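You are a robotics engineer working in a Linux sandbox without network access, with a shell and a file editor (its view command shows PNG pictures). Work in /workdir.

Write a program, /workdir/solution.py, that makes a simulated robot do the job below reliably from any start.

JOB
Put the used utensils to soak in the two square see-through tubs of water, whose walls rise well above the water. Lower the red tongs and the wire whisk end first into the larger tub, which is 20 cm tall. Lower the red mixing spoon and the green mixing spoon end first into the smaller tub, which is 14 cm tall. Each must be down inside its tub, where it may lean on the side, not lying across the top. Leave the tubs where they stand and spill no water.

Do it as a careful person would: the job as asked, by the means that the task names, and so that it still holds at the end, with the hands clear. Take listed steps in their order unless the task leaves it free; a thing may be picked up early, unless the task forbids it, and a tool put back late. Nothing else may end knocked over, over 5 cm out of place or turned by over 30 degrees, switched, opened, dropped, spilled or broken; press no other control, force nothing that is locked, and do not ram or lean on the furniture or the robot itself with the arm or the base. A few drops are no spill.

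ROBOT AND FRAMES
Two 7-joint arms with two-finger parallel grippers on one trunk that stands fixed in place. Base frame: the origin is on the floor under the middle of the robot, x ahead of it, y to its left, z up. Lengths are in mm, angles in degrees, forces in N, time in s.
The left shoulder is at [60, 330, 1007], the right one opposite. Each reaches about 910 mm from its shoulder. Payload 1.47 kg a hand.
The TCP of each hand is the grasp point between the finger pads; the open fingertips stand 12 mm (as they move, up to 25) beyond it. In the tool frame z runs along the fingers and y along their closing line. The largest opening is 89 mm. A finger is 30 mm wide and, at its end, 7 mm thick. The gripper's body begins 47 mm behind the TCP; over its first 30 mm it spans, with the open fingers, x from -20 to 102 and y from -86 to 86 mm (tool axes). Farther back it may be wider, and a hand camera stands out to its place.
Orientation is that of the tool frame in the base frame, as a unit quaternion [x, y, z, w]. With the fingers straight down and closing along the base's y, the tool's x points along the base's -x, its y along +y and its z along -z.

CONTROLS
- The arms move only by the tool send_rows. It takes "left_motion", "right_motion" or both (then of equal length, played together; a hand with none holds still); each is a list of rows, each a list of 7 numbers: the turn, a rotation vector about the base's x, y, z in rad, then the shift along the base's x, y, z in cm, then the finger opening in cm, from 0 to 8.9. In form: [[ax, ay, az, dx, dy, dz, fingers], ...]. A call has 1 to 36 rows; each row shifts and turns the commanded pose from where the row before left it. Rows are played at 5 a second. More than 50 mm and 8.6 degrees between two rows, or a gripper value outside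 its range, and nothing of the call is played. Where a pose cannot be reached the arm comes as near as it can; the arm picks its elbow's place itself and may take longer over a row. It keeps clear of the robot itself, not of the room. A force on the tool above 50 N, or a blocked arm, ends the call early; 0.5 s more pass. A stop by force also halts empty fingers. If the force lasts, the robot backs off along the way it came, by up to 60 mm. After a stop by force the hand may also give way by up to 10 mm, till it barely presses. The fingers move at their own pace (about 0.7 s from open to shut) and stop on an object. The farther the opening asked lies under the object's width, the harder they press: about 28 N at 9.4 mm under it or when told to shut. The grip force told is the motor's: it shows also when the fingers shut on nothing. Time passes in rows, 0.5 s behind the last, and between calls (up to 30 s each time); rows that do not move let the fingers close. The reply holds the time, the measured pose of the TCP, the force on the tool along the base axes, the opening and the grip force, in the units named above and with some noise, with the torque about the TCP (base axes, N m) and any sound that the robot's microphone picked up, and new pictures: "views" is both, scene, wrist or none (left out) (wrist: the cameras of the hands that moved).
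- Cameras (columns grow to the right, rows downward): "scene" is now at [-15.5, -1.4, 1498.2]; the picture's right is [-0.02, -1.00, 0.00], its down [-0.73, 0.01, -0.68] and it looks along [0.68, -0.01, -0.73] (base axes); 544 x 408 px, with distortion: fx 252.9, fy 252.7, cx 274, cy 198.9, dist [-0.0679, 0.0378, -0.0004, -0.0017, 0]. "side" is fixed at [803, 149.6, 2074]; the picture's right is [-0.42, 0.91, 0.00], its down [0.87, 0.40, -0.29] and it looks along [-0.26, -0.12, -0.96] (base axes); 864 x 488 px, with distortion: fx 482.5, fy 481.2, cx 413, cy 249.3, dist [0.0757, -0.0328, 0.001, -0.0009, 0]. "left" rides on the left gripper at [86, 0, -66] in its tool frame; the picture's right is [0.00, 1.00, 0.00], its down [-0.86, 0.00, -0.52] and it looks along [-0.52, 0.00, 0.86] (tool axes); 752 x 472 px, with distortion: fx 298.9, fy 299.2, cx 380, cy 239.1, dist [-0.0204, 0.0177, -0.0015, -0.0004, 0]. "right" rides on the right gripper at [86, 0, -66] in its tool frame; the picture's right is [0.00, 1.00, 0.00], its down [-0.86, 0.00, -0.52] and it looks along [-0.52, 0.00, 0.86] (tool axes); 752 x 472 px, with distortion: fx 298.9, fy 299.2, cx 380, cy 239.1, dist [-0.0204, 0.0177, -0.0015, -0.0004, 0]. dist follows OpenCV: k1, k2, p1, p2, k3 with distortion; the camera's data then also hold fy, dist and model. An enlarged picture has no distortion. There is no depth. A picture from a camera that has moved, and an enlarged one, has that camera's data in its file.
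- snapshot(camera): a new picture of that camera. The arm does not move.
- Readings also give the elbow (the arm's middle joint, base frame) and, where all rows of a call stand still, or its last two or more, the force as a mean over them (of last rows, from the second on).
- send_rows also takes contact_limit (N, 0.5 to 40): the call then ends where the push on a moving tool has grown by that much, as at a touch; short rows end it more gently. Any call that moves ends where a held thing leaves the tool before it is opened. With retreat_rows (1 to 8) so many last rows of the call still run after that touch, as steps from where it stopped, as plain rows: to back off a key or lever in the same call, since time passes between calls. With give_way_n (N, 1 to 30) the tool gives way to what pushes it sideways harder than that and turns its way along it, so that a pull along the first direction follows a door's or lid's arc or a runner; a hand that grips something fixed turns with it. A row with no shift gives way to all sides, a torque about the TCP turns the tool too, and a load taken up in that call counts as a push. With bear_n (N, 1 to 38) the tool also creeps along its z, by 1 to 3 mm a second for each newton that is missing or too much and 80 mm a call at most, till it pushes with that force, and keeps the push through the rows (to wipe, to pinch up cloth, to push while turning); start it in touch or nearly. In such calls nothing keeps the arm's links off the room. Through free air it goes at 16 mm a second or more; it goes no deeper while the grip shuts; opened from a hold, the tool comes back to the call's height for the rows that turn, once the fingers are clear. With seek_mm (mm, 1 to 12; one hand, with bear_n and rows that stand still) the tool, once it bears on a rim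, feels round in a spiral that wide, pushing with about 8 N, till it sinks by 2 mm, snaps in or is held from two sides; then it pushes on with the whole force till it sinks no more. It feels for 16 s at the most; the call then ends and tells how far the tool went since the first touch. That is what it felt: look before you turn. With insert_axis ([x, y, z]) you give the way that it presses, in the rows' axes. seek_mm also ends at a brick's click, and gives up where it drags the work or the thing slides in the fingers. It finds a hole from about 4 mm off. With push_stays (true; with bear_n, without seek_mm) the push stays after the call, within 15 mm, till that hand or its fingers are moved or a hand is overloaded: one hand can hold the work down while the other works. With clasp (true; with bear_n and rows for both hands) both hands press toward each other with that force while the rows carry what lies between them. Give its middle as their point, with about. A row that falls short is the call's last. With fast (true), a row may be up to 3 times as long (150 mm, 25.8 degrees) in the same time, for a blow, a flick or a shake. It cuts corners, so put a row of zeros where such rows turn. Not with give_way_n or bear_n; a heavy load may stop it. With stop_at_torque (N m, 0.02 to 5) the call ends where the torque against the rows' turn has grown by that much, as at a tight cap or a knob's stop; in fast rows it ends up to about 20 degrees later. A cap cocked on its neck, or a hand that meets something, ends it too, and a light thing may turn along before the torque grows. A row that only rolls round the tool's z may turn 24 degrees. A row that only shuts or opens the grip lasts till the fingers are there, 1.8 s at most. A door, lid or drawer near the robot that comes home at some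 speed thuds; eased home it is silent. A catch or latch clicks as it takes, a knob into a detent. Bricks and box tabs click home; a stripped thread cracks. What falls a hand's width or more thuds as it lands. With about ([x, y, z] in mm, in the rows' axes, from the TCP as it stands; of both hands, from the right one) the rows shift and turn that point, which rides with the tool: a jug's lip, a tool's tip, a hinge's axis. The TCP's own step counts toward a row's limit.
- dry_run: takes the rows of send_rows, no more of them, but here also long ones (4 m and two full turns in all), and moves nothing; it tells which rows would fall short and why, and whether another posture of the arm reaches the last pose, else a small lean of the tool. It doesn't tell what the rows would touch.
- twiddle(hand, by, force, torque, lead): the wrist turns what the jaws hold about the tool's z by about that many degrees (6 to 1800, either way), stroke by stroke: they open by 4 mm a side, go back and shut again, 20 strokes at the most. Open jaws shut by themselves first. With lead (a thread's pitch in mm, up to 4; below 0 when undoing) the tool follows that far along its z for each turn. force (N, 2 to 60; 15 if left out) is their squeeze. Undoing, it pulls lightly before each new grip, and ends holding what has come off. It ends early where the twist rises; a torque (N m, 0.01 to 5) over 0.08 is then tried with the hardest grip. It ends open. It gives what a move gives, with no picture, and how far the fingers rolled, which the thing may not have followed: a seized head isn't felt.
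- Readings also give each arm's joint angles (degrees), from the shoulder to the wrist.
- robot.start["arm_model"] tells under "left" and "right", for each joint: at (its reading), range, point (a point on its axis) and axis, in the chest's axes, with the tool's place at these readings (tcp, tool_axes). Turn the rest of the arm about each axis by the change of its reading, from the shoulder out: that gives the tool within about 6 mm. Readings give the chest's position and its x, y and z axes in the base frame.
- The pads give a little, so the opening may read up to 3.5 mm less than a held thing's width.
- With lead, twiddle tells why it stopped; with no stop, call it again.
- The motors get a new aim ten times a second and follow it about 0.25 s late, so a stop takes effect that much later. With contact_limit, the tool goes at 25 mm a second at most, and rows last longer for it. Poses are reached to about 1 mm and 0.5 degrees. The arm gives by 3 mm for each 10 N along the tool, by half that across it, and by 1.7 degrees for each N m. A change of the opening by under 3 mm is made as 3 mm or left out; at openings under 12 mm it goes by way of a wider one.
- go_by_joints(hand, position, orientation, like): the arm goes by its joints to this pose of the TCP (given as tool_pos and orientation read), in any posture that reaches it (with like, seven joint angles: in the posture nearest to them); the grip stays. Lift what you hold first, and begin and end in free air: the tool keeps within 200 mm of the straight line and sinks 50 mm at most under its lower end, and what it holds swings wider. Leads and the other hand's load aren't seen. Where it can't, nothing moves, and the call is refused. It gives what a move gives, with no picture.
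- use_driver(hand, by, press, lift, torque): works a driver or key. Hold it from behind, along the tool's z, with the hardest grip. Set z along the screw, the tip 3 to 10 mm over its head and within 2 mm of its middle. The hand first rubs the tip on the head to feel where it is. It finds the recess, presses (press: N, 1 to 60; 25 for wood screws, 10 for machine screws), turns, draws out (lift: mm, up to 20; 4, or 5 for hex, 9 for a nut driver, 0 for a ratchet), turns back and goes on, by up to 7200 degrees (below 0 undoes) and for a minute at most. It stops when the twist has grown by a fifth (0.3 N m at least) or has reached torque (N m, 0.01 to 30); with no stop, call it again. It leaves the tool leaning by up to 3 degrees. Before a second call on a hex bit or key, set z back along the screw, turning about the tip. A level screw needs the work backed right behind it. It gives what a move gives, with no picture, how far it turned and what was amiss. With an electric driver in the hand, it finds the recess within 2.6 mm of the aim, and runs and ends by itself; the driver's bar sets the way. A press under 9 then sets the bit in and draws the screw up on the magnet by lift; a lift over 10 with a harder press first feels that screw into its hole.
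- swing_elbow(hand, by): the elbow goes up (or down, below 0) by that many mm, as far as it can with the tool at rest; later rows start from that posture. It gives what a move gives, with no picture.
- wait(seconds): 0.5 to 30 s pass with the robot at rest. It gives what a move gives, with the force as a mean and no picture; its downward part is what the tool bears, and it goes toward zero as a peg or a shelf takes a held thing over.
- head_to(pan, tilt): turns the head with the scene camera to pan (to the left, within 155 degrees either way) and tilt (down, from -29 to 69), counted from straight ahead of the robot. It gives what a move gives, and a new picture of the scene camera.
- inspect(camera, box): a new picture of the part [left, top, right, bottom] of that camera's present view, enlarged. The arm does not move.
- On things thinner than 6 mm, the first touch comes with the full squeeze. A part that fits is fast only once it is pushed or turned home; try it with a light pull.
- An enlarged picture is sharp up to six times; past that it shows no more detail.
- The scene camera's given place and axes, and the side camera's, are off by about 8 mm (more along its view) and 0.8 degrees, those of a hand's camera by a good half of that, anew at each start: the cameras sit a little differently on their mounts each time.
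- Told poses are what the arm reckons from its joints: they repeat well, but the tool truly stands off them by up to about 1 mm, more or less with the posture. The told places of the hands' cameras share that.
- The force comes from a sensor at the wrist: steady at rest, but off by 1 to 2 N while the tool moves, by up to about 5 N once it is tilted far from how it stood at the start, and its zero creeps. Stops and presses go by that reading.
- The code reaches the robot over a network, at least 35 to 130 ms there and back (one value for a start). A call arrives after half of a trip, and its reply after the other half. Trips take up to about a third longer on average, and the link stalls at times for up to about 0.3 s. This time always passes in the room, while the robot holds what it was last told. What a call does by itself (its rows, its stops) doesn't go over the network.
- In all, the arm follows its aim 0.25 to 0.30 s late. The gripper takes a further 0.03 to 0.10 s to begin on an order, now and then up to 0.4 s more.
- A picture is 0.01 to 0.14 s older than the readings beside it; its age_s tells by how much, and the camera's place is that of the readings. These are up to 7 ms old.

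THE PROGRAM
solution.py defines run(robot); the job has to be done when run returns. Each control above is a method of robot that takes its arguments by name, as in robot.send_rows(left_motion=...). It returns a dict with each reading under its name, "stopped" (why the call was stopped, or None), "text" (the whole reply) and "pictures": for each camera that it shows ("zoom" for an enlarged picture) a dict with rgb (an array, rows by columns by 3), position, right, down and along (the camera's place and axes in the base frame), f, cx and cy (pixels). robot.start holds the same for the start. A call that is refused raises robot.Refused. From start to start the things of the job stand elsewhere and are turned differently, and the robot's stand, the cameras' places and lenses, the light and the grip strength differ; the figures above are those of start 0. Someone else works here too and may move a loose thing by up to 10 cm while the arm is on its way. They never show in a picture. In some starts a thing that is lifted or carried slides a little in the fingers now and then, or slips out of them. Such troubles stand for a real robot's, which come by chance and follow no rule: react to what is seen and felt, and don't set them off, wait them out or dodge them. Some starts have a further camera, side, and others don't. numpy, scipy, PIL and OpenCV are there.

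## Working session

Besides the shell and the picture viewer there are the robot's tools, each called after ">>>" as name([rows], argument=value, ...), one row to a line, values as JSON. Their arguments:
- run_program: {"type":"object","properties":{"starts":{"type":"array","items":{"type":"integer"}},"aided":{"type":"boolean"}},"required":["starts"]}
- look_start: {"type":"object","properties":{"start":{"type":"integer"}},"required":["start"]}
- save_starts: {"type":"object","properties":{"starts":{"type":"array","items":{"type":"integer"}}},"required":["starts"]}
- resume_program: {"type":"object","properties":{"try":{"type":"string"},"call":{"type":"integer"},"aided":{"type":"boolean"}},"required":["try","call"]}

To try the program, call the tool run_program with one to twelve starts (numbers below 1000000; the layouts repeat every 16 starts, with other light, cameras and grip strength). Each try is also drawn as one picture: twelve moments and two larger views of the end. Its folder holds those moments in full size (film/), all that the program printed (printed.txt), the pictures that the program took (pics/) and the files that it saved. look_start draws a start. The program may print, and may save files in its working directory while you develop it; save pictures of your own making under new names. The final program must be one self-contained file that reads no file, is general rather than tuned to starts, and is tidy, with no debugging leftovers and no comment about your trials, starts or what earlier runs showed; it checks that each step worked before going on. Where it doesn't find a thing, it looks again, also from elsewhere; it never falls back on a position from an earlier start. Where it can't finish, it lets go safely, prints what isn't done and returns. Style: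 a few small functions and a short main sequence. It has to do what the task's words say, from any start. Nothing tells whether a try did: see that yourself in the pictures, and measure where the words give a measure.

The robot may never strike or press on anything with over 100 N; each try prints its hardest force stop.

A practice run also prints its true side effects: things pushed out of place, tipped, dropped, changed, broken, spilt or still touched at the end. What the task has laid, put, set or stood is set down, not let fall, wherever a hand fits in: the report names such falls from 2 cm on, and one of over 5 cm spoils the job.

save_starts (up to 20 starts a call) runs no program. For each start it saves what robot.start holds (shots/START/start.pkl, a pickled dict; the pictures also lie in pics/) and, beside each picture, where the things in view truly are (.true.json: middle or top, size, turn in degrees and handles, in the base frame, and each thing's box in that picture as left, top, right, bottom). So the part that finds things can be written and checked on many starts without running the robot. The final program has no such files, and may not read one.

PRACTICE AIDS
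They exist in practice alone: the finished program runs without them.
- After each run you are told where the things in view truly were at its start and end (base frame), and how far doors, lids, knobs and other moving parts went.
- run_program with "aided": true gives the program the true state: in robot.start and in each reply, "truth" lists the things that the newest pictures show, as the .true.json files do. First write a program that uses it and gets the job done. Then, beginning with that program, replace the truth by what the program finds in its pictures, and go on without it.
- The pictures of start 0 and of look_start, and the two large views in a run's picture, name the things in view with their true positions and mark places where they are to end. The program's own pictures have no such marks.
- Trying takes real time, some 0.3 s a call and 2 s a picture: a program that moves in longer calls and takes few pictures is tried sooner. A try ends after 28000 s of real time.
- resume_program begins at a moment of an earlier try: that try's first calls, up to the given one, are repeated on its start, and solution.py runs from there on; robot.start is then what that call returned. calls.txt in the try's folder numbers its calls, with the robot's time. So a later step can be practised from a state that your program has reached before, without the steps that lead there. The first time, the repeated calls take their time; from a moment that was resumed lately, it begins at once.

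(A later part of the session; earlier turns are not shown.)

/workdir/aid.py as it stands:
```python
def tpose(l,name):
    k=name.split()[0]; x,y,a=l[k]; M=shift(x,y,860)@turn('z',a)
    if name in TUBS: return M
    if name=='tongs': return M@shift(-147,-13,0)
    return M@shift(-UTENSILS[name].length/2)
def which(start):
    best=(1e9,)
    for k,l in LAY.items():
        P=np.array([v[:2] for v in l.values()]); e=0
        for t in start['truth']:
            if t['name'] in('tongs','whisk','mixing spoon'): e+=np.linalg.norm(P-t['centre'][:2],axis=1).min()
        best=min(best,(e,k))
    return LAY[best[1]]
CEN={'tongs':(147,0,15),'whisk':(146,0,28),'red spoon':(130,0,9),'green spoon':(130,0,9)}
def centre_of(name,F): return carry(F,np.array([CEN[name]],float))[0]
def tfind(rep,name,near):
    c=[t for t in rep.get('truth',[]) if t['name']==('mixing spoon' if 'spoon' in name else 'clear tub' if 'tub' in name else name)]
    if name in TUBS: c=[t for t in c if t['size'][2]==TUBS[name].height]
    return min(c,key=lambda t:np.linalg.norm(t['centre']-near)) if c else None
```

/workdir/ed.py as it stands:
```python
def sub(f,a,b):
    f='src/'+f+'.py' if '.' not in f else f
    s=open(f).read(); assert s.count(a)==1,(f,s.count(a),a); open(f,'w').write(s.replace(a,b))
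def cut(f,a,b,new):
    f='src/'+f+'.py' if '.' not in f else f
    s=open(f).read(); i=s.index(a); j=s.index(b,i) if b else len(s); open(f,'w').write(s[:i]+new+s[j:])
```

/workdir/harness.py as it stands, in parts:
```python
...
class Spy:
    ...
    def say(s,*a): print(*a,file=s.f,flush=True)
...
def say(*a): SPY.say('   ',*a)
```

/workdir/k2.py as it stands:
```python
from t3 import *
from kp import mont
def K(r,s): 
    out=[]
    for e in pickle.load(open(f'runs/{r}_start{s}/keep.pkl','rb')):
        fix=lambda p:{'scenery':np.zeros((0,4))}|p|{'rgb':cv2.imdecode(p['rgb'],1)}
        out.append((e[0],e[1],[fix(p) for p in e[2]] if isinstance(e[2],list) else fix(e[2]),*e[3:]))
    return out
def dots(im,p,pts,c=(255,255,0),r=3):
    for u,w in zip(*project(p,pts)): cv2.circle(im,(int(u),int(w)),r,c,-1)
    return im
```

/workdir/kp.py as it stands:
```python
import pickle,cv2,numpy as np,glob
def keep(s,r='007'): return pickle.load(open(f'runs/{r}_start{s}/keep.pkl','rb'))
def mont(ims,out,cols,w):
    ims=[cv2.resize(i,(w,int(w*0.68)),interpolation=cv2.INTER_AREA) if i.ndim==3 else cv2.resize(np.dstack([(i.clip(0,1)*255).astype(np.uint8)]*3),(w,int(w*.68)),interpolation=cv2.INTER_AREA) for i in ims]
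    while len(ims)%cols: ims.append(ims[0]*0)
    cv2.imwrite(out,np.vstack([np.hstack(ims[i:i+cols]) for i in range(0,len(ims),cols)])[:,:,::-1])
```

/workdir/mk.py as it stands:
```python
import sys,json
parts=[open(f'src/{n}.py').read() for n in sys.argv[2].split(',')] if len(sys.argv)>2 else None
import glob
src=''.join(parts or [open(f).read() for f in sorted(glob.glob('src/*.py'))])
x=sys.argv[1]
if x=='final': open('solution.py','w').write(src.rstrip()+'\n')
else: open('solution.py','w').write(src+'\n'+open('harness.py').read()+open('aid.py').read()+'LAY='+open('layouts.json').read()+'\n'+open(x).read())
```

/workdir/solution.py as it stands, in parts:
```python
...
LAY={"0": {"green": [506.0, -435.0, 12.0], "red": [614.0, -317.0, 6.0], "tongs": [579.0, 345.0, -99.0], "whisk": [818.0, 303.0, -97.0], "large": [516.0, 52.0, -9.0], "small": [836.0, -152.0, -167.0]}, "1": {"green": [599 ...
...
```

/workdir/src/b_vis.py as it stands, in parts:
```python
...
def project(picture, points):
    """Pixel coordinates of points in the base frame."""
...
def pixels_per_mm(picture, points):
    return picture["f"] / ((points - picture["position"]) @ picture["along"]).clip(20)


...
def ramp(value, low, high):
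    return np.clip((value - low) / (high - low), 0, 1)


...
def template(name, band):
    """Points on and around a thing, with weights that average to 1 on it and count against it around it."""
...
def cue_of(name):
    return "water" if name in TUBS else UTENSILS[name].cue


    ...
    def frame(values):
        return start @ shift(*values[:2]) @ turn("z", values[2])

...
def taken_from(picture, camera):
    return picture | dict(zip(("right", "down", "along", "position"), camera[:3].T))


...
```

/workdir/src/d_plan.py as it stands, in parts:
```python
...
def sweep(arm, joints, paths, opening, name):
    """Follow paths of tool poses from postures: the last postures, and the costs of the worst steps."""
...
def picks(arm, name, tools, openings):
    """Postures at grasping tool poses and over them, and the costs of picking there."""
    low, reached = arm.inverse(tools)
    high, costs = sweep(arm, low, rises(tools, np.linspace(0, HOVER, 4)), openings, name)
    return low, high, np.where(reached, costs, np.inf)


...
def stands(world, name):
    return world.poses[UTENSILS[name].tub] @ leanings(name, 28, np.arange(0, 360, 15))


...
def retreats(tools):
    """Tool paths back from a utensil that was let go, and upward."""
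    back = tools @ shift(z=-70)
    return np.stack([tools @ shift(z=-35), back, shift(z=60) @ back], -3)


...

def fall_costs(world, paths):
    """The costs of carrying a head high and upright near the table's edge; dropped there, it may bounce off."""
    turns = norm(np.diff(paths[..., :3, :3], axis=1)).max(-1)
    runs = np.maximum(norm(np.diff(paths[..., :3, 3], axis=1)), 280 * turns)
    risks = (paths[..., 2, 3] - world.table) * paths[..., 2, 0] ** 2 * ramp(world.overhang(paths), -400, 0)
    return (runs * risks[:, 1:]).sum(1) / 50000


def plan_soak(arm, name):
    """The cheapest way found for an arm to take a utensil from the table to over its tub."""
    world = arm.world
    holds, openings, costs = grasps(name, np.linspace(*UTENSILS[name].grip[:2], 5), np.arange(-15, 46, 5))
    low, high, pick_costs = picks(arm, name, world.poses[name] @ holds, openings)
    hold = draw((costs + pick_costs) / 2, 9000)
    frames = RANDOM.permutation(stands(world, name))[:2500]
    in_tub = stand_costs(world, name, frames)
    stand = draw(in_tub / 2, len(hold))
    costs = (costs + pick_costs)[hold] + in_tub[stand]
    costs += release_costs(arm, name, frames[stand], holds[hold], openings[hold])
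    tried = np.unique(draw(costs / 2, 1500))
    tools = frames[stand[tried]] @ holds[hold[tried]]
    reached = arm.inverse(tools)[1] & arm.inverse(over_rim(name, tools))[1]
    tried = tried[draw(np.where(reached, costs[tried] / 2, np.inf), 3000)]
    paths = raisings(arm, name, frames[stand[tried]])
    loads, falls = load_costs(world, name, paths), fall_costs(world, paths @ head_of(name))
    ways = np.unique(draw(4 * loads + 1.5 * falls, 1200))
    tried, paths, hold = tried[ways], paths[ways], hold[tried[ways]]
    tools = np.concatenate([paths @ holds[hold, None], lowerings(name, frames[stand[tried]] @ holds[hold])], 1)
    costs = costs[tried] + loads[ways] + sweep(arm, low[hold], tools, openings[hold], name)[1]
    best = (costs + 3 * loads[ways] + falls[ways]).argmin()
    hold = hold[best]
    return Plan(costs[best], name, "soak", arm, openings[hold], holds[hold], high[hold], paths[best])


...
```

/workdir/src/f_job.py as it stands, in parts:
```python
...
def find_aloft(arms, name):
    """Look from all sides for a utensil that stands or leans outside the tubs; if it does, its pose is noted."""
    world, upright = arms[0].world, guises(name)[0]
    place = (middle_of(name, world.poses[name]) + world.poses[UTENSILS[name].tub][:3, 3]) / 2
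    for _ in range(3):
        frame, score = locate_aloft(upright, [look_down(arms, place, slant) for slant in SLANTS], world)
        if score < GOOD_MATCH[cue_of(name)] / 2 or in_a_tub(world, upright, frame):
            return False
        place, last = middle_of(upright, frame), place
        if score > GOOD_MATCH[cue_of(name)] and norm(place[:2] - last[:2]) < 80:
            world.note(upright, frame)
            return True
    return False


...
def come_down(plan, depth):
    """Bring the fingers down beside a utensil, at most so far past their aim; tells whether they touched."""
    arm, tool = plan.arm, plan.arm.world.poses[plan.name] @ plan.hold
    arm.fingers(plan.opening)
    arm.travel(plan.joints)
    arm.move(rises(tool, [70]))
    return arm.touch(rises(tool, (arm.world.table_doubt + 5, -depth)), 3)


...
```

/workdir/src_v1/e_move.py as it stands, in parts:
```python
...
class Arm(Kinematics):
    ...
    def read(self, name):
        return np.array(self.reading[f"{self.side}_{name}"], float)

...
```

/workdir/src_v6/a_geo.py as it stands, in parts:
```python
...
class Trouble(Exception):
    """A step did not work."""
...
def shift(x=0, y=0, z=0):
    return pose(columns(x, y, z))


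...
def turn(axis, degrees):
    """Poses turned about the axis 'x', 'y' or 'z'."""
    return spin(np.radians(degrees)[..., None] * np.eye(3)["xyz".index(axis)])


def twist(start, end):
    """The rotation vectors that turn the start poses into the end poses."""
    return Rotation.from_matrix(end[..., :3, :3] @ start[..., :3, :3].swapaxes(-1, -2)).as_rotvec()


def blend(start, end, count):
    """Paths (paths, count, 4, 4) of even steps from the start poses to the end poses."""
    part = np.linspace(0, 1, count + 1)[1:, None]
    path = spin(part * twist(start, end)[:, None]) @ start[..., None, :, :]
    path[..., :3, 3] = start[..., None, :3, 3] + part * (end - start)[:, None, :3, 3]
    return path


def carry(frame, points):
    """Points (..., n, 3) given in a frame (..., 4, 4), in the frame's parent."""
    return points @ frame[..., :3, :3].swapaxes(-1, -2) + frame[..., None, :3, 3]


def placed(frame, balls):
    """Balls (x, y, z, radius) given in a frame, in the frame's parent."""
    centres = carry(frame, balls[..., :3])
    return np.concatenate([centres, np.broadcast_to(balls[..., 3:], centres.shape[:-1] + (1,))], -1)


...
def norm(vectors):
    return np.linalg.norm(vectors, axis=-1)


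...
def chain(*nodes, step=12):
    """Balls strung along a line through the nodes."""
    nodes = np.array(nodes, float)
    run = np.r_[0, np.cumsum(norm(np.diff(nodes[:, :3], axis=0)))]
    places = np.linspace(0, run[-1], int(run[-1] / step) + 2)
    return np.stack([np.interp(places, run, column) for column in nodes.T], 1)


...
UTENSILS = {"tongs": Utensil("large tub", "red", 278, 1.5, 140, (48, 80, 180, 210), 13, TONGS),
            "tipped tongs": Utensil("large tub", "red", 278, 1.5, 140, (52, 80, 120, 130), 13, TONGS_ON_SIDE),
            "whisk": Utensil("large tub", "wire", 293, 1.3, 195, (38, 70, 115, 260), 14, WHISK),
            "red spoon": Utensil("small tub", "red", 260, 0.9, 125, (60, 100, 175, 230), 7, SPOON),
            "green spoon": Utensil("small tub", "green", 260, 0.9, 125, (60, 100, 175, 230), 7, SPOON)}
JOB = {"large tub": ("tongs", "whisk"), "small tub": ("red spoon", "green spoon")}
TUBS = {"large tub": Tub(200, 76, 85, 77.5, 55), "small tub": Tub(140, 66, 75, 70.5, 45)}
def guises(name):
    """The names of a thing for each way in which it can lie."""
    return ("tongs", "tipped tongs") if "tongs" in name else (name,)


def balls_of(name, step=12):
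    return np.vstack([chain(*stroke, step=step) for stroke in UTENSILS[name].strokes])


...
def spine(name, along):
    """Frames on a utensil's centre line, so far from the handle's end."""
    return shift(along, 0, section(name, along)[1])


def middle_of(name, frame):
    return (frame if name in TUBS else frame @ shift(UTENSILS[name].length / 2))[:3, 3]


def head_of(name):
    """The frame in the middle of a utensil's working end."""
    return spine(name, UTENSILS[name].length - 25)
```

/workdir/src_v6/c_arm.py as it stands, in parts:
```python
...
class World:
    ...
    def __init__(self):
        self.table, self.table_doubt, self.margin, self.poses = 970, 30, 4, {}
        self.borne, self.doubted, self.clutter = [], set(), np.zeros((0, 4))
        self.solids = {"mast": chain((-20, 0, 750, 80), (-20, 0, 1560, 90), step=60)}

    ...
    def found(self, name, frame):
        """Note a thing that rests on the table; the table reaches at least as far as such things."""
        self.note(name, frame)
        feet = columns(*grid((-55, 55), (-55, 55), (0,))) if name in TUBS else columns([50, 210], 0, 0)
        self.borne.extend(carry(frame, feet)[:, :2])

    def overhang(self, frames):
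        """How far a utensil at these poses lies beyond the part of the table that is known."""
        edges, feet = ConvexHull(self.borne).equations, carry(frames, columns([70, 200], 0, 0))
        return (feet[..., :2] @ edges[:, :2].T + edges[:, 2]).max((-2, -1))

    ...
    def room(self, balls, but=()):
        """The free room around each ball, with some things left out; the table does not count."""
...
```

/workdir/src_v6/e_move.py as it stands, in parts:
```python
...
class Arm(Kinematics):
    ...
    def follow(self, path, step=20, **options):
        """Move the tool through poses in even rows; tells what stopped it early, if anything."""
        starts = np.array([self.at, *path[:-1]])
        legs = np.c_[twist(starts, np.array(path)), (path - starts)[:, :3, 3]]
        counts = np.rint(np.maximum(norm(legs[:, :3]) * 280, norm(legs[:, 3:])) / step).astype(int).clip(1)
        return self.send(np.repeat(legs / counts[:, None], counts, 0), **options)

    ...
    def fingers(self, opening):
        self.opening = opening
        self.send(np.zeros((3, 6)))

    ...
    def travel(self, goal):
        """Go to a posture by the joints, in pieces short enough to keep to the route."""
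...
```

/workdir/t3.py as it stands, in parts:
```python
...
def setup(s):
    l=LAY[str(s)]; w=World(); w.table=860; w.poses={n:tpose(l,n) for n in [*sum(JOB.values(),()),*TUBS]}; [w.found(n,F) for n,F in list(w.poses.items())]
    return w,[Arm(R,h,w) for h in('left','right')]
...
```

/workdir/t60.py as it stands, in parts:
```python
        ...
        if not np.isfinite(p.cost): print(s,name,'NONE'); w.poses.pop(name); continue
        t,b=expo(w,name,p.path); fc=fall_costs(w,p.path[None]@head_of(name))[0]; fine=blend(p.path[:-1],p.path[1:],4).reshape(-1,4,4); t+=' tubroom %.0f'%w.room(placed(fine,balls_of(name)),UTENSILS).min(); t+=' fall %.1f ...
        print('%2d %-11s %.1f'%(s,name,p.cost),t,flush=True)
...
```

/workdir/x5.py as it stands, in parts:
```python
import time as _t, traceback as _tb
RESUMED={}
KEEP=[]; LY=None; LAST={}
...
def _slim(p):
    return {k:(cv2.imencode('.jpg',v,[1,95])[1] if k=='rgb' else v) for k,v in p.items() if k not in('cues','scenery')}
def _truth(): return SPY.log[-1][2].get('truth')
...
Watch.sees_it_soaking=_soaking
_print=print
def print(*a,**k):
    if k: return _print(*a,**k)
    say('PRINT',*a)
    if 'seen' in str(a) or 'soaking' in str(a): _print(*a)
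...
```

```bash
cd /workdir && python3 - <<'EOF'
from ed import *
sub('f_job','''    place = (middle_of(name, world.poses[name]) + world.poses[UTENSILS[name].tub][:3, 3]) / 2
''','''    place = np.mean([frame[:3, 3] for key, frame in world.poses.items() if key in (*guises(name), UTENSILS[name].tub)], 0)
''')
sub('f_job','''    place = np.mean([frame[:3, 3] for key, frame in world.poses.items() if key in (*guises(name), UTENSILS[name].tub)], 0)
''','''    ends = world.poses.keys() & {*guises(name), UTENSILS[name].tub}
    place = np.mean([middle_of(end, world.poses[end]) for end in ends], 0)
''')
sub('c_arm','''self.borne, self.doubted, self.clutter = [], set(), np.zeros((0, 4))''','''self.borne, self.tried, self.doubted, self.clutter = [], [], set(), np.zeros((0, 4))''')
sub('f_job','''    arm.fingers(plan.opening)
    arm.travel(plan.joints)
''','''    arm.world.tried.append(tool[:3, 3])
    arm.fingers(plan.opening)
    arm.travel(plan.joints)
''')
sub('d_plan','''    """Postures at grasping tool poses and over them, and the costs of picking there."""
''','''    """Postures at grasping tool poses and over them, and the costs of picking there; more where it was often tried."""
''')
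sub('d_plan','''    return low, high, np.where(reached, costs, np.inf)
''','''    repeats = sum(norm(tools[:, :3, 3] - place) < 40 for place in arm.world.tried)
    return low, high, np.where(reached, costs + 2 * np.maximum(repeats - 1, 0), np.inf)
''')
cut('d_plan','def fall_costs','def plan_soak','''def fall_costs(world, name, paths):
    """The costs of carrying a utensil high and upright near the table's edge; dropped there, it may bounce off."""
    paths = paths @ spine(name, UTENSILS[name].balance)
    runs = np.maximum(norm(np.diff(paths[..., :3, 3], axis=1)), 280 * norm(np.diff(paths[..., :3, :3], axis=1)).max(-1))
    risks = (paths[..., 2, 3] - world.table) * paths[..., 2, 0] ** 2 * ramp(world.overhang(paths), -400, 0)
    return (runs * risks[:, 1:]).sum(1) / 80000


''')
sub('d_plan','fall_costs(world, paths @ head_of(name))','fall_costs(world, name, paths)')
sub('t60.py','fall_costs(w,p.path[None]@head_of(name))','fall_costs(w,name,p.path[None])')
s=open('x5.py').read()
s=s.replace("_print=print\n","""_la=locate_aloft
def locate_aloft(name,P,w):
    t0=_t.process_time(); F,sc=_la(name,P,w); say('ALOFT',name,'%.2f'%sc,middle_of(name,F),'x',F[:3,0]*100,'z',F[:3,2]*100,'%.0fs'%(_t.process_time()-t0))
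    KEEP.append(('aloft',name,[_slim(p) for p in P],F,dict(w.poses),w.clutter,_truth())); return F,sc
_print=print
""")
open('x5.py','w').write(s)
open('x6.py','w').write(s+'''
import os as _os
_G=np.random.default_rng(int.from_bytes(_os.urandom(4),'big')); DROPS={'tongs':1,'whisk':1,'red spoon':2,'green spoon':2}; CUT=[0]
_pi=pinch; _lo=lower
def pinch(plan):
    plan=_pi(plan); n=guises(plan.name)[0]; CUT[0]=0
    if plan.act=='soak' and DROPS[n]>0:
        DROPS[n]-=1; CUT[0]=1; w=plan.arm.world; P=plan.path; tub=UTENSILS[n].tub; T=w.poses[tub]
        P=blend(P[:-1],P[1:],4).reshape(-1,4,4); H=(P@head_of(n))[:,:3,3]
        if _G.random()<LEAN:
            Fs=[]
            for _ in range(400):
                a=_G.uniform(0,360); d=_G.uniform(45,130); lean=np.degrees(np.arctan2(d-14,TUBS[tub].height-25))-4
                a=_G.choice([0,90,180,270])+_G.normal(0,8)
                F=T@turn('z',a)@shift(TUBS[tub].rim+d,_G.uniform(-30,30),34 if n!='whisk' else 38)@turn('y',90-lean)@turn('x',_G.choice([0,180]))@np.linalg.inv(head_of(n))
                if w.room(placed(F,balls_of(n)),[plan.name,plan.arm.side]).min()>0 and w.overhang(F)<0: Fs.append(F)
            if Fs:
                Fs=np.array(Fs); top=plan.path[-1]
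                path=np.concatenate([blend(top[None].repeat(len(Fs),0),shift(z=TUBS[tub].height+40)@Fs,5),blend(shift(z=TUBS[tub].height+40)@Fs,Fs,5)],1)
                j=sweep(plan.arm,plan.arm.joints,(plan.path@plan.hold)[None],plan.opening,plan.name)[0][0]
                c=sweep(plan.arm,j,np.concatenate([path@plan.hold,retreats(Fs@plan.hold)],1),plan.opening,plan.name)[1]
                if np.isfinite(c.min()):
                    CUT[0]=2; F=Fs[c.argmin()]; say('TESTLEAN',n,middle_of(n,F),F[:3,0]*100); return plan._replace(path=np.concatenate([plan.path,path[c.argmin()]]))
        rows=np.r_[0,np.maximum(norm(np.diff(H,axis=0)),280*norm(twist(P[:-1],P[1:])))]*(P[:,2,0]<-.6)*(H[:,1]>-330)
        i=_G.choice(len(P),p=rows/rows.sum()); say('TESTDROP',n,'head',H[i]-(0,0,860),'tubdist %.0f'%norm(H[i,:2]-T[:2,3]))
        return plan._replace(path=np.concatenate([plan.path[:i//4+1],P[i:i+1]]))
    return plan
def lower(plan,watch):
    if not CUT[0]: return _lo(plan,watch)
    plan.arm.fingers(plan.opening)
    if CUT[0]==2: plan.arm.follow(retreats(plan.arm.at))
    raise Trouble('testdrop')
LEAN=0.5
''')
EOF
cat > t62.py <<'EOF'
from k2 import *
import sys
def render(p,name,F):
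    q=p|{'rgb':np.full((472,752,3),110,np.uint8)}
    col=(200,30,30) if cue_of(name)=='red' else (60,170,30)
    P,W=template(name,8); P=P[W>0]; P=np.vstack([P+(0,0,d) for d in ((-8,-4,0,4,8) if name=='tongs' else (-4,0,4))]); X=carry(F,P)
    for u,v,s in zip(*project(p,X),pixels_per_mm(p,X)): cv2.circle(q['rgb'],(round(u),round(v)),max(1,round(1.3*s)),col,-1)
    return q
base=[e[2] for e in K('026',165) if e[0]=='survey'][0][0]
G=np.random.default_rng(1)
for k in range(10):
    w,arms=setup(5); name=['tongs','red spoon'][k%2]; el=G.uniform(20,90)
    F=shift(600+G.normal(0,40),400+G.normal(0,40),885)@turn('z',G.uniform(0,360))@turn('y',el)@turn('x',G.normal(0,20))@np.linalg.inv(head_of(name))
    w.poses.pop('whisk')
    P=[]
    for S in SLANTS:
        cam=shift(600,400,860)@S@shift(z=400)@turn('z',G.uniform(0,360))@turn('x',180)@shift(y=50)
        P.append(render(taken_from(base,cam)|{'fingers':np.zeros((0,4))},name,F))
    if name!='tongs': w.poses.pop('tongs')
    t0=time.time(); E,sc=locate_aloft(name,P,w); D=np.linalg.inv(F@spine(name,75))@E@spine(name,75)
    print(name,'el %.0f'%el,'%.2f'%sc,D[:3,3],'axis %.0f roll %.0f'%(np.degrees(np.arccos(D[0,0])),np.degrees(np.arctan2(D[2,1],D[1,1]))),'%.0fs'%(time.time()-t0))
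EOF
OMP_NUM_THREADS=1 python3 t62.py
```

```text
tongs el 56 0.53 [ 4. -2.  1.] axis 1 roll -16 2s
red spoon el 22 0.95 [1. 1. 2.] axis 0 roll -6 2s
tongs el 34 0.72 [-0. -1. -4.] axis 1 roll -17 2s
red spoon el 39 0.88 [ 0. -0. -1.] axis 2 roll 6 2s
tongs el 57 0.77 [-1.  1.  0.] axis 0 roll 17 2s
red spoon el 56 0.84 [-1. -0. -0.] axis 2 roll 17 2s
tongs el 26 0.81 [-0.  1.  2.] axis 1 roll 17 2s
red spoon el 78 0.82 [ 2.  1. -1.] axis 1 roll -18 2s
tongs el 50 0.81 [ 0.  1. -3.] axis 1 roll 17 2s
red spoon el 74 0.71 [-2.  0. -0.] axis 3 roll -56 2s
```

```bash
cd /workdir && sed "s/^RESUMED={}/RESUMED={'large tub':('tongs',),'small tub':()}/" x5.py > x7.py && python3 mk.py x7.py && awk 'length>120{print FILENAME": "FNR": "length}' src/*.py; sed -n 116,121p runs/026_start165/calls.txt; grep -n -A6 'row 6' runs/026_start174/dbg.txt | cut -c1-100 | head -8
```

```text
116 270.9 s go_by_joints
117 272.5 s go_by_joints
118 274.4 s go_by_joints
119 274.4 s inspect
120 274.5 s inspect
121 278.6 s go_by_joints
316:#255 send_rows left t=569.5 p=[593.4, 723.1, 1286.3] F=[-1.0, 2.3, 0.4] T=[-0.06, -0.07, -0.26] 
317:    PRINT the left hand did not get there: stopped in row 6 (left hand): the held thing left the
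318-#256 send_rows left t=571.4 p=[593.4, 723.0, 1286.5] F=[-0.7, 2.3, 0.2] T=[-0.07, -0.09, -0.28] 
319-#257 send_rows left t=572.2 p=[593.4, 723.0, 1286.5] F=[-0.8, 2.3, 0.1] T=[-0.08, -0.11, -0.27] 
320-#258 go_by_joints left t=574.1 p=[448.5, 478.4, 1301.7] F=[-3.2, 3.8, -0.4] T=[-0.13, -0.16, 0.2
321-#259 inspect {'camera': 'scene', 'box': [105, 90, 326, 255]}
322-#260 inspect {'camera': 'right', 'box': [203, 69, 513, 264]}
323-    SOAKING whisk True [-15.  37.]
```

>>> resume_program(try="026_start165", call=118, aided=true)

```text
start 165: the program ran to its end; ended at 364 s after 69 calls; force stops 0; side effects: none; picture: runs/027_start165/film.png
truly, at the start (base frame, mm): tongs middle [671.0, 261.0, 875.0], turned 177.0 degrees; whisk middle [607.0, 464.0, 888.0], turned -81.0 degrees; mixing spoon middle [508.0, -246.0, 868.0], turned 0.0 degrees; mixing spoon middle [728.0, -321.0, 869.0], turned 92.0 degrees; clear tub middle [582.0, -102.0, 930.0], turned 110.0 degrees; clear tub middle [654.0, 131.0, 960.0], turned 179.0 degrees
truly, at the end (base frame, mm): tongs middle [581.0, 511.0, 995.0], turned -18.0 degrees; whisk middle [621.0, 113.0, 991.0], turned 41.0 degrees; mixing spoon middle [508.0, -246.0, 868.0], turned 0.0 degrees; mixing spoon middle [728.0, -321.0, 869.0], turned 92.0 degrees
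no large tub to be seen on the table
Not seen in their tubs: tongs
```

```bash
cd /workdir && grep -v '^#' runs/027_start165/dbg.txt | head -20; cat >> x7.py <<'EOF'
def get_bearings(arms):
    w=arms[0].world; l=LAY[LN]; w.table=860; w.table_doubt=7
    for n in [*sum(JOB0.values(),()),*TUBS]: w.found(n,tpose(l,n))
    for n in INTUB:
        F=stands(w,n); w.poses[n]=F[norm((F@shift(140))[:,:3,3]-INTUB[n]).argmin()]
    w.poses.update(LASTP); w.clutter=np.vstack([chain((1000,y,870,70),(1000,y+1,880,70)) for y in range(100,900,170)]+[chain((520,860,880,40),(700,860,880,40))])
JOB0=dict(JOB); LN='5'; INTUB={'whisk':(621,113,991)}; LASTP={'tongs':shift(660,330,860)@turn('z',100)}
EOF
python3 mk.py x7.py
```

```text
    LOCATE green spoon 7 score 0.75 shown 1.00 [ 723. -321.]
    LOCATE red spoon 7 score 0.63 shown 1.00 [ 506. -246.]
    LOCATE tongs 7 score 0.11 shown 1.00 [667. 405.]
    CALIB 864 857.1
    LOCATE large tub 7 score 0.48 shown 1.00 [ 581. -107.]
    LOCATE small tub 7 score 0.37 shown 1.00 [582. -97.]
    LOCATE large tub 7 score 0.48 shown 1.00 [ 581. -107.]
    LOCATE small tub 7 score 0.21 shown 0.95 [289. 343.]
    LOCATE large tub 1 score 0.49 shown 1.00 [ 589. -108.]
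    LOCATE small tub 1 score 0.84 shown 1.00 [ 581. -100.]
    LOCATE large tub 7 score 0.47 shown 1.00 [ 580. -110.]
    LOCATE large tub 1 score 0.50 shown 1.00 [581. -97.]
    LOCATE small tub 1 score 0.82 shown 1.00 [ 582. -101.]
    LOCATE large tub 7 score 0.29 shown 1.00 [654. 137.]
    LOCATE large tub 1 score 0.41 shown 1.00 [657. 131.]
    LOCATE large tub 7 score 0.14 shown 1.00 [280. 499.]
    LOCATE large tub 1 score 0.04 shown 1.00 [280. 376.]
    LOCATE large tub 7 score 0.44 shown 1.00 [ 578. -106.]
    LOCATE large tub 1 score 0.42 shown 1.00 [ 571. -103.]
    LOCATE large tub 7 score 0.30 shown 1.00 [654. 132.]
```

>>> resume_program(try="026_start165", call=118, aided=true)

```text
start 165: the program ran to its end; ended at 869 s after 295 calls; force stops 0; side effects: none; picture: runs/028_start165/film.png
truly, at the start (base frame, mm): tongs middle [671.0, 261.0, 875.0], turned 177.0 degrees; whisk middle [607.0, 464.0, 888.0], turned -81.0 degrees; mixing spoon middle [508.0, -246.0, 868.0], turned 0.0 degrees; mixing spoon middle [728.0, -321.0, 869.0], turned 92.0 degrees; clear tub middle [582.0, -102.0, 930.0], turned 110.0 degrees; clear tub middle [654.0, 131.0, 960.0], turned 179.0 degrees
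truly, at the end (base frame, mm): tongs middle [696.0, 188.0, 998.0], turned -164.0 degrees; whisk middle [634.0, 110.0, 984.0], turned 32.0 degrees; mixing spoon middle [508.0, -246.0, 868.0], turned 0.0 degrees; mixing spoon middle [728.0, -321.0, 869.0], turned 92.0 degrees
All four utensils are soaking.
```

```bash
cd /workdir && grep -v '^#' runs/028_start165/dbg.txt | grep -v LOCATE| head -40; cat > t63.py <<'EOF'
from k2 import *
import sys
r,s=sys.argv[1:3]; A=[e for e in K(r,s) if e[0]=='aloft']; ims=[]
for i in map(int,sys.argv[3:]):
    e=A[i]
    for p in e[2]: ims.append(dots(p['rgb'].copy(),p,placed(e[3],balls_of(e[1]))[:,:3],r=2))
mont(ims,'v.png',4,400)
EOF
python3 t63.py 028 165 0 1
```

```text
    PLAN tipped tongs left slide 10.6 s104 t7 r0 front
    PICKED tipped tongs w 18.0 table 860.9
    PLAN tipped tongs left slide 5.2 s118 t15 r0 front
    PICKED tipped tongs w 18.0 table 860.8
    PLAN tipped tongs left slide 4.3 s108 t30 r0 front
    PICKED tipped tongs w 18.0 table 861.0
    PLAN tipped tongs left tub 5.5 s52 t35 r-13 back
    PICKED tipped tongs w 18.0 table 860.4
    HOLD tipped tongs swing -8 slide 0 S [52. 47.] w 18.0
    LOWERING tipped tongs lean 11 turn 22 tool [ 620.  187. 1106.] 0
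    HOLD tipped tongs swing -6 slide 0 S [52. 46.] w 18.0
    DOWN +100 
    HOLD tipped tongs swing -6 slide 0 S [52. 46.] w 18.0
    LOWERING tipped tongs lean 10 turn 21 tool [ 652.   65. 1102.] 1
    HOLD tipped tongs swing -8 slide 0 S [53. 48.] w 18.0
    DOWN +134 
    HOLD tipped tongs swing -8 slide 0 S [52. 48.] w 18.0
    PRINT there is no way down into the tub
    SOAKING tipped tongs False [-11. -15.]
    ALOFT tongs 0.46 [1029.  185.  955.] x [ 83. -22. -52.] z [ 12.  97. -22.] 3s
    ALOFT tongs 0.43 [1012.  225.  961.] x [-38.  92.  10.] z [-88. -39.  27.] 4s
    PLAN tongs left slide 7.2 s201 t-38 r13 back
    PICKED tongs w 30.8 table 860.4
    PLAN tipped tongs left slide 4.5 s105 t15 r0 back
    PICKED tipped tongs w 18.0 table 860.8
    PLAN tipped tongs left tub 4.2 s53 t25 r-13 back
    PICKED tipped tongs w 18.0 table 860.5
    HOLD tipped tongs swing 0 slide 0 S [57. 46.] w 18.0
    DOWN +173 
    HOLD tipped tongs swing 0 slide 0 S [56. 47.] w 18.0
    LOWERING tipped tongs lean 15 turn 18 tool [ 696.  184. 1099.] 1
    HOLD tipped tongs swing 0 slide 0 S [49. 41.] w 18.0
    DOWN +16 
    SOAKING tipped tongs True [50. 24.]
    PRINT All four utensils are soaking.
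    CPU 186 wall 1525
```

View /workdir/v.png

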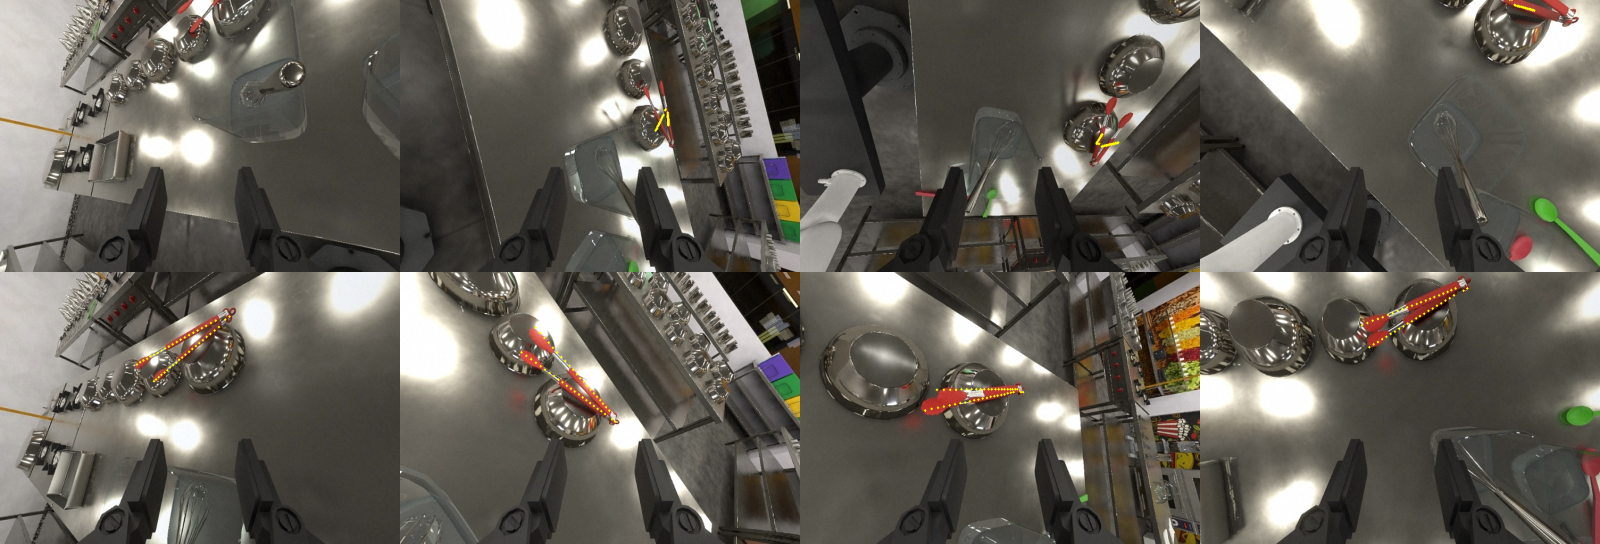

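```bash
cd /workdir && grep -n -B22 -A16 'no way down' runs/028_start165/dbg.txt | cut -c1-260; head -12 runs/028_start165/dbg.txt | cut -c1-200
```

```text
143-    LOWERING tipped tongs lean 11 turn 22 tool [ 620.  187. 1106.] 0
144-#118 send_rows left t=517.0 p=[619.7, 187.3, 1340.1] F=[1.4, -0.9, -1.2] T=[0.11, 0.16, 0.18] w=18.0/28.1 q=[12, -2, 15, 80, -40, 64, 62]
145-#119 inspect {'camera': 'scene', 'box': [131, 90, 335, 243]}
146-#120 inspect {'camera': 'right', 'box': [219, 71, 538, 272]}
147-    HOLD tipped tongs swing -6 slide 0 S [52. 46.] w 18.0
148-#121 send_rows left t=524.7 p=[620.4, 187.7, 1205.5] F=[1.7, -0.9, -1.2] T=[0.11, 0.21, 0.18] w=18.0/27.9 q=[10, -8, 13, 107, -47, 47, 77] STOP stopped in row 29 (left hand): the force on the tool changed by as much as was asked; the commanded pose now lie
149-    DOWN +100 
150-#122 send_rows left t=526.9 p=[619.1, 185.5, 1340.8] F=[1.6, -1.0, -0.8] T=[0.08, 0.23, 0.19] w=18.0/27.6 q=[12, -2, 15, 80, -40, 64, 62]
151-#123 inspect {'camera': 'scene', 'box': [131, 90, 335, 243]}
152-#124 inspect {'camera': 'right', 'box': [219, 71, 538, 272]}
153-    HOLD tipped tongs swing -6 slide 0 S [52. 46.] w 18.0
154-    LOWERING tipped tongs lean 10 turn 21 tool [ 652.   65. 1102.] 1
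155-#125 send_rows left t=530.9 p=[652.2, 65.2, 1337.3] F=[1.6, -0.7, -0.5] T=[0.0, 0.25, 0.15] w=18.0/28.1 q=[25, 20, 21, 54, -55, 77, 49]
156-#126 inspect {'camera': 'scene', 'box': [131, 90, 335, 243]}
157-#127 inspect {'camera': 'right', 'box': [219, 71, 538, 272]}
158-    HOLD tipped tongs swing -8 slide 0 S [53. 48.] w 18.0
159-#128 send_rows left t=537.4 p=[652.6, 65.1, 1236.1] F=[1.6, -1.1, -0.7] T=[0.04, 0.23, 0.2] w=18.0/27.7 q=[20, 11, 19, 81, -56, 62, 62] STOP stopped in row 22 (left hand): the force on the tool changed by as much as was asked; the commanded pose now lies o
160-    DOWN +134 
161-#129 send_rows left t=539.2 p=[652.0, 64.6, 1337.3] F=[1.2, -0.9, -0.3] T=[0.01, 0.25, 0.17] w=18.0/27.7 q=[26, 20, 20, 54, -55, 77, 49]
162-#130 inspect {'camera': 'scene', 'box': [131, 90, 335, 243]}
163-#131 inspect {'camera': 'right', 'box': [219, 71, 538, 272]}
164-    HOLD tipped tongs swing -8 slide 0 S [52. 48.] w 18.0
165:    PRINT there is no way down into the tub
166-#132 send_rows left t=547.3 p=[655.1, 403.2, 1323.7] F=[1.0, -1.0, 1.1] T=[0.13, 0.19, 0.07] w=0.0/22.9 q=[-1, 0, -14, 80, 30, 58, -64] STOP stopped in row 27 (left hand): the held thing left the tool; the commanded pose is now the measured one heard=thud
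167-#133 send_rows left t=548.9 p=[655.3, 403.3, 1323.6] F=[0.9, -1.0, 1.0] T=[0.13, 0.17, 0.08] w=48.8/0.0 q=[-1, 0, -14, 80, 30, 58, -64]
168-#134 send_rows left t=549.7 p=[655.3, 403.3, 1323.6] F=[0.9, -1.1, 1.0] T=[0.14, 0.18, 0.09] w=48.8/0.1 q=[-1, 0, -14, 80, 30, 58, -64]
169-#135 go_by_joints left t=551.8 p=[448.3, 478.6, 1301.1] F=[-1.2, -0.6, 0.5] T=[0.08, 0.01, 0.19] w=48.8/0.1 q=[-48, 6, -8, 90, 80, 128, -104] dq=8
170-#136 inspect {'camera': 'scene', 'box': [131, 90, 335, 243]}
171-#137 inspect {'camera': 'right', 'box': [219, 71, 538, 272]}
172-    SOAKING tipped tongs False [-11. -15.]
173-#138 go_by_joints left t=556.0 p=[534.8, 468.2, 1150.5] F=[0.0, -0.6, 0.8] T=[0.14, 0.03, 0.04] w=48.8/0.0 q=[-33, -3, 2, 96, 32, 83, -85] dq=5
174-#139 snapshot {'camera': 'left'}
175-    LOCATE tongs 1 score 0.00 shown 1.00 [493. 356.]
176-    LOCATE tipped tongs 1 score 0.00 shown 1.00 [482. 356.]
177-#140 go_by_joints left t=559.5 p=[396.7, 700.5, 1167.5] F=[1.0, -0.7, 0.9] T=[0.1, 0.21, 0.04] w=48.8/0.0 q=[-56, -6, -5, 98, 29, 77, -74] dq=2
178-#141 snapshot {'camera': 'left'}
179-#142 go_by_joints left t=561.0 p=[581.6, 623.0, 1163.9] F=[0.7, -0.8, 0.7] T=[0.12, 0.14, 0.05] w=48.8/0.0 q=[-43, 12, 5, 79, 27, 75, -63] dq=4
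180-#143 snapshot {'camera': 'left'}
181-#144 go_by_joints left t=562.4 p=[644.3, 411.0, 1169.2] F=[0.4, -0.5, 1.0] T=[0.13, 0.09, -0.01] w=48.8/0.1 q=[-20, 16, 1, 70, 30, 85, -75] dq=0
#1 snapshot {'camera': 'left'}
#2 snapshot {'camera': 'right'}
#3 head_to {'pan': 0, 'tilt': 40}
#4 go_by_joints left t=277.4 p=[556.0, 519.1, 1163.2] F=[0.0, -0.5, 0.3] T=[0.08, 0.02, 0.04] w=59.2/0.0 q=[-39, 4, 5, 88, 31, 83, -80] dq=6
#5 snapshot {'camera': 'left'}
    LOCATE tongs 1 score 0.16 shown 0.85 [495. 542.]
    LOCATE tipped tongs 1 score 0.32 shown 1.00 [566. 510.]
#6 go_by_joints left t=281.1 p=[423.6, 742.0, 1155.0] F=[0.8, -0.3, 0.7] T=[0.06, 0.16, 0.0] w=59.2/0.1 q=[-60, 7, -1, 85, 31, 82, -79] dq=0
#7 snapshot {'camera': 'left'}
#8 go_by_joints left t=283.0 p=[576.2, 592.4, 1146.2] F=[1.2, -0.5, 0.7] T=[0.05, 0.21, 0.05] w=59.2/0.2 q=[-42, -2, 11, 101, 16, 53, -31] dq=11
#9 snapshot {'camera': 'left'}
#10 go_by_joints left t=285.4 p=[615.2, 368.9, 1178.2] F=[0.8, -0.6, 0.6] T=[0.08, 0.13, 0.01] w=59.2/0.0 q=[-13, -4, 3, 97, 20, 62, -40] dq=3
```

View /workdir/runs/028_start165/film.png

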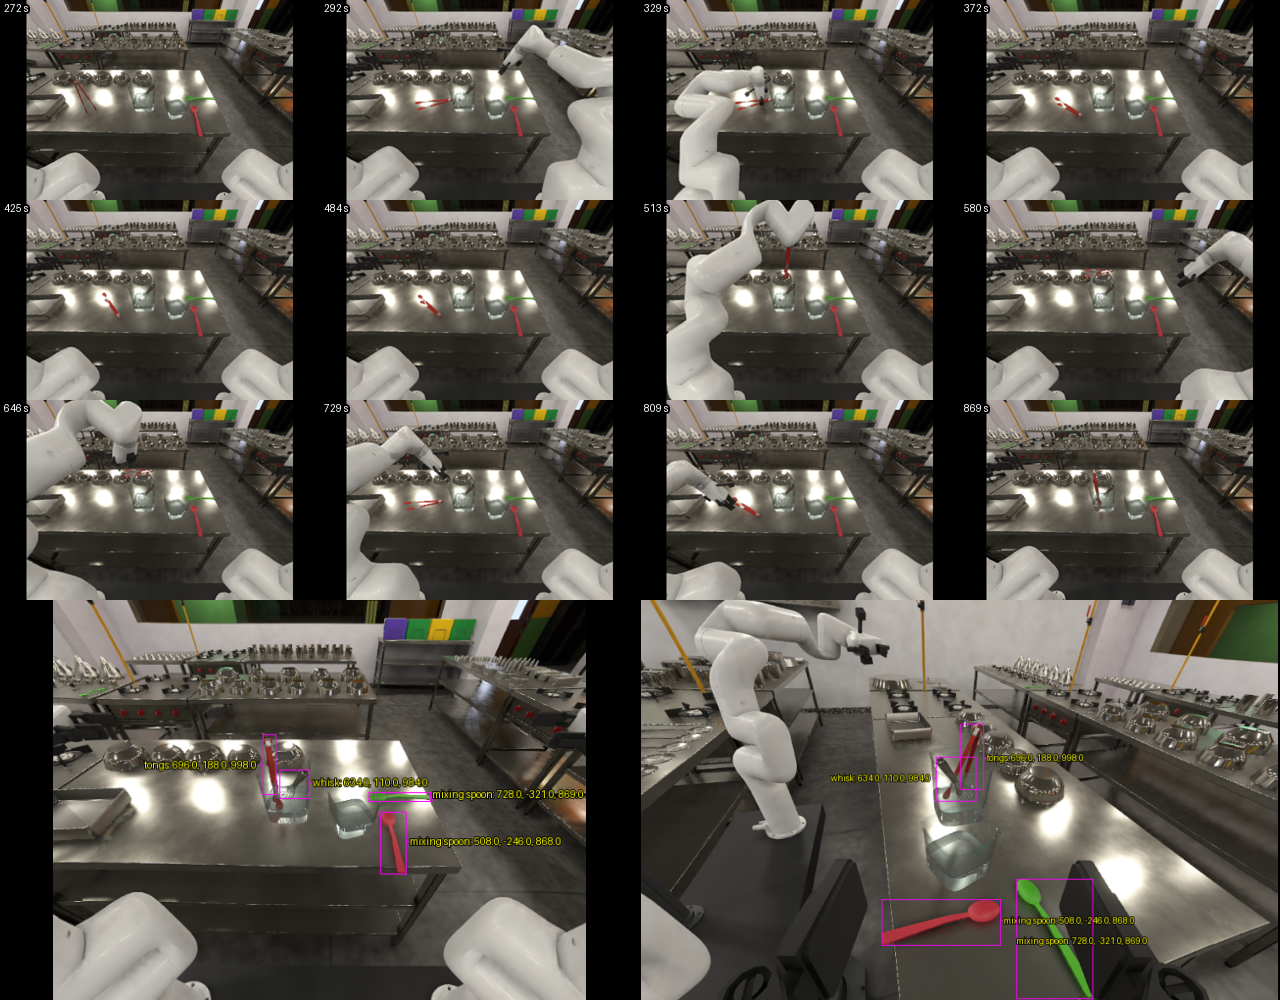

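```bash
cd /workdir && sed -i "s/^RESUMED=.*/RESUMED={'large tub':('whisk',),'small tub':()}/; s/^JOB0=.*/JOB0=dict(JOB); LN='14'; INTUB={'tongs':(640,128,1000)}; LASTP={'whisk':shift(600,560,860)@turn('z',-90)}/" x7.py && python3 mk.py x7.py
```

```text
(no output)
```

>>> resume_program(try="026_start174", call=258, aided=true)

```text
start 174: the program ran to its end; ended at 862 s after 187 calls; force stops 0; side effects: none; picture: runs/029_start174/film.png
truly, at the start (base frame, mm): tongs middle [535.0, 355.0, 875.0], turned 5.0 degrees; whisk middle [555.0, 607.0, 888.0], turned -68.0 degrees; mixing spoon middle [560.0, -190.0, 869.0], turned 0.0 degrees; mixing spoon middle [674.0, -262.0, 869.0], turned 177.0 degrees
truly, at the end (base frame, mm): tongs middle [640.0, 128.0, 1000.0], turned 89.0 degrees; whisk middle [394.0, 746.0, 872.0], turned -61.0 degrees; mixing spoon middle [560.0, -190.0, 869.0], turned 0.0 degrees; mixing spoon middle [674.0, -262.0, 869.0], turned 177.0 degrees; clear tub middle [607.0, 177.0, 960.0], turned 150.0 degrees
no whisk to be seen on the table
Not seen in their tubs: whisk
```

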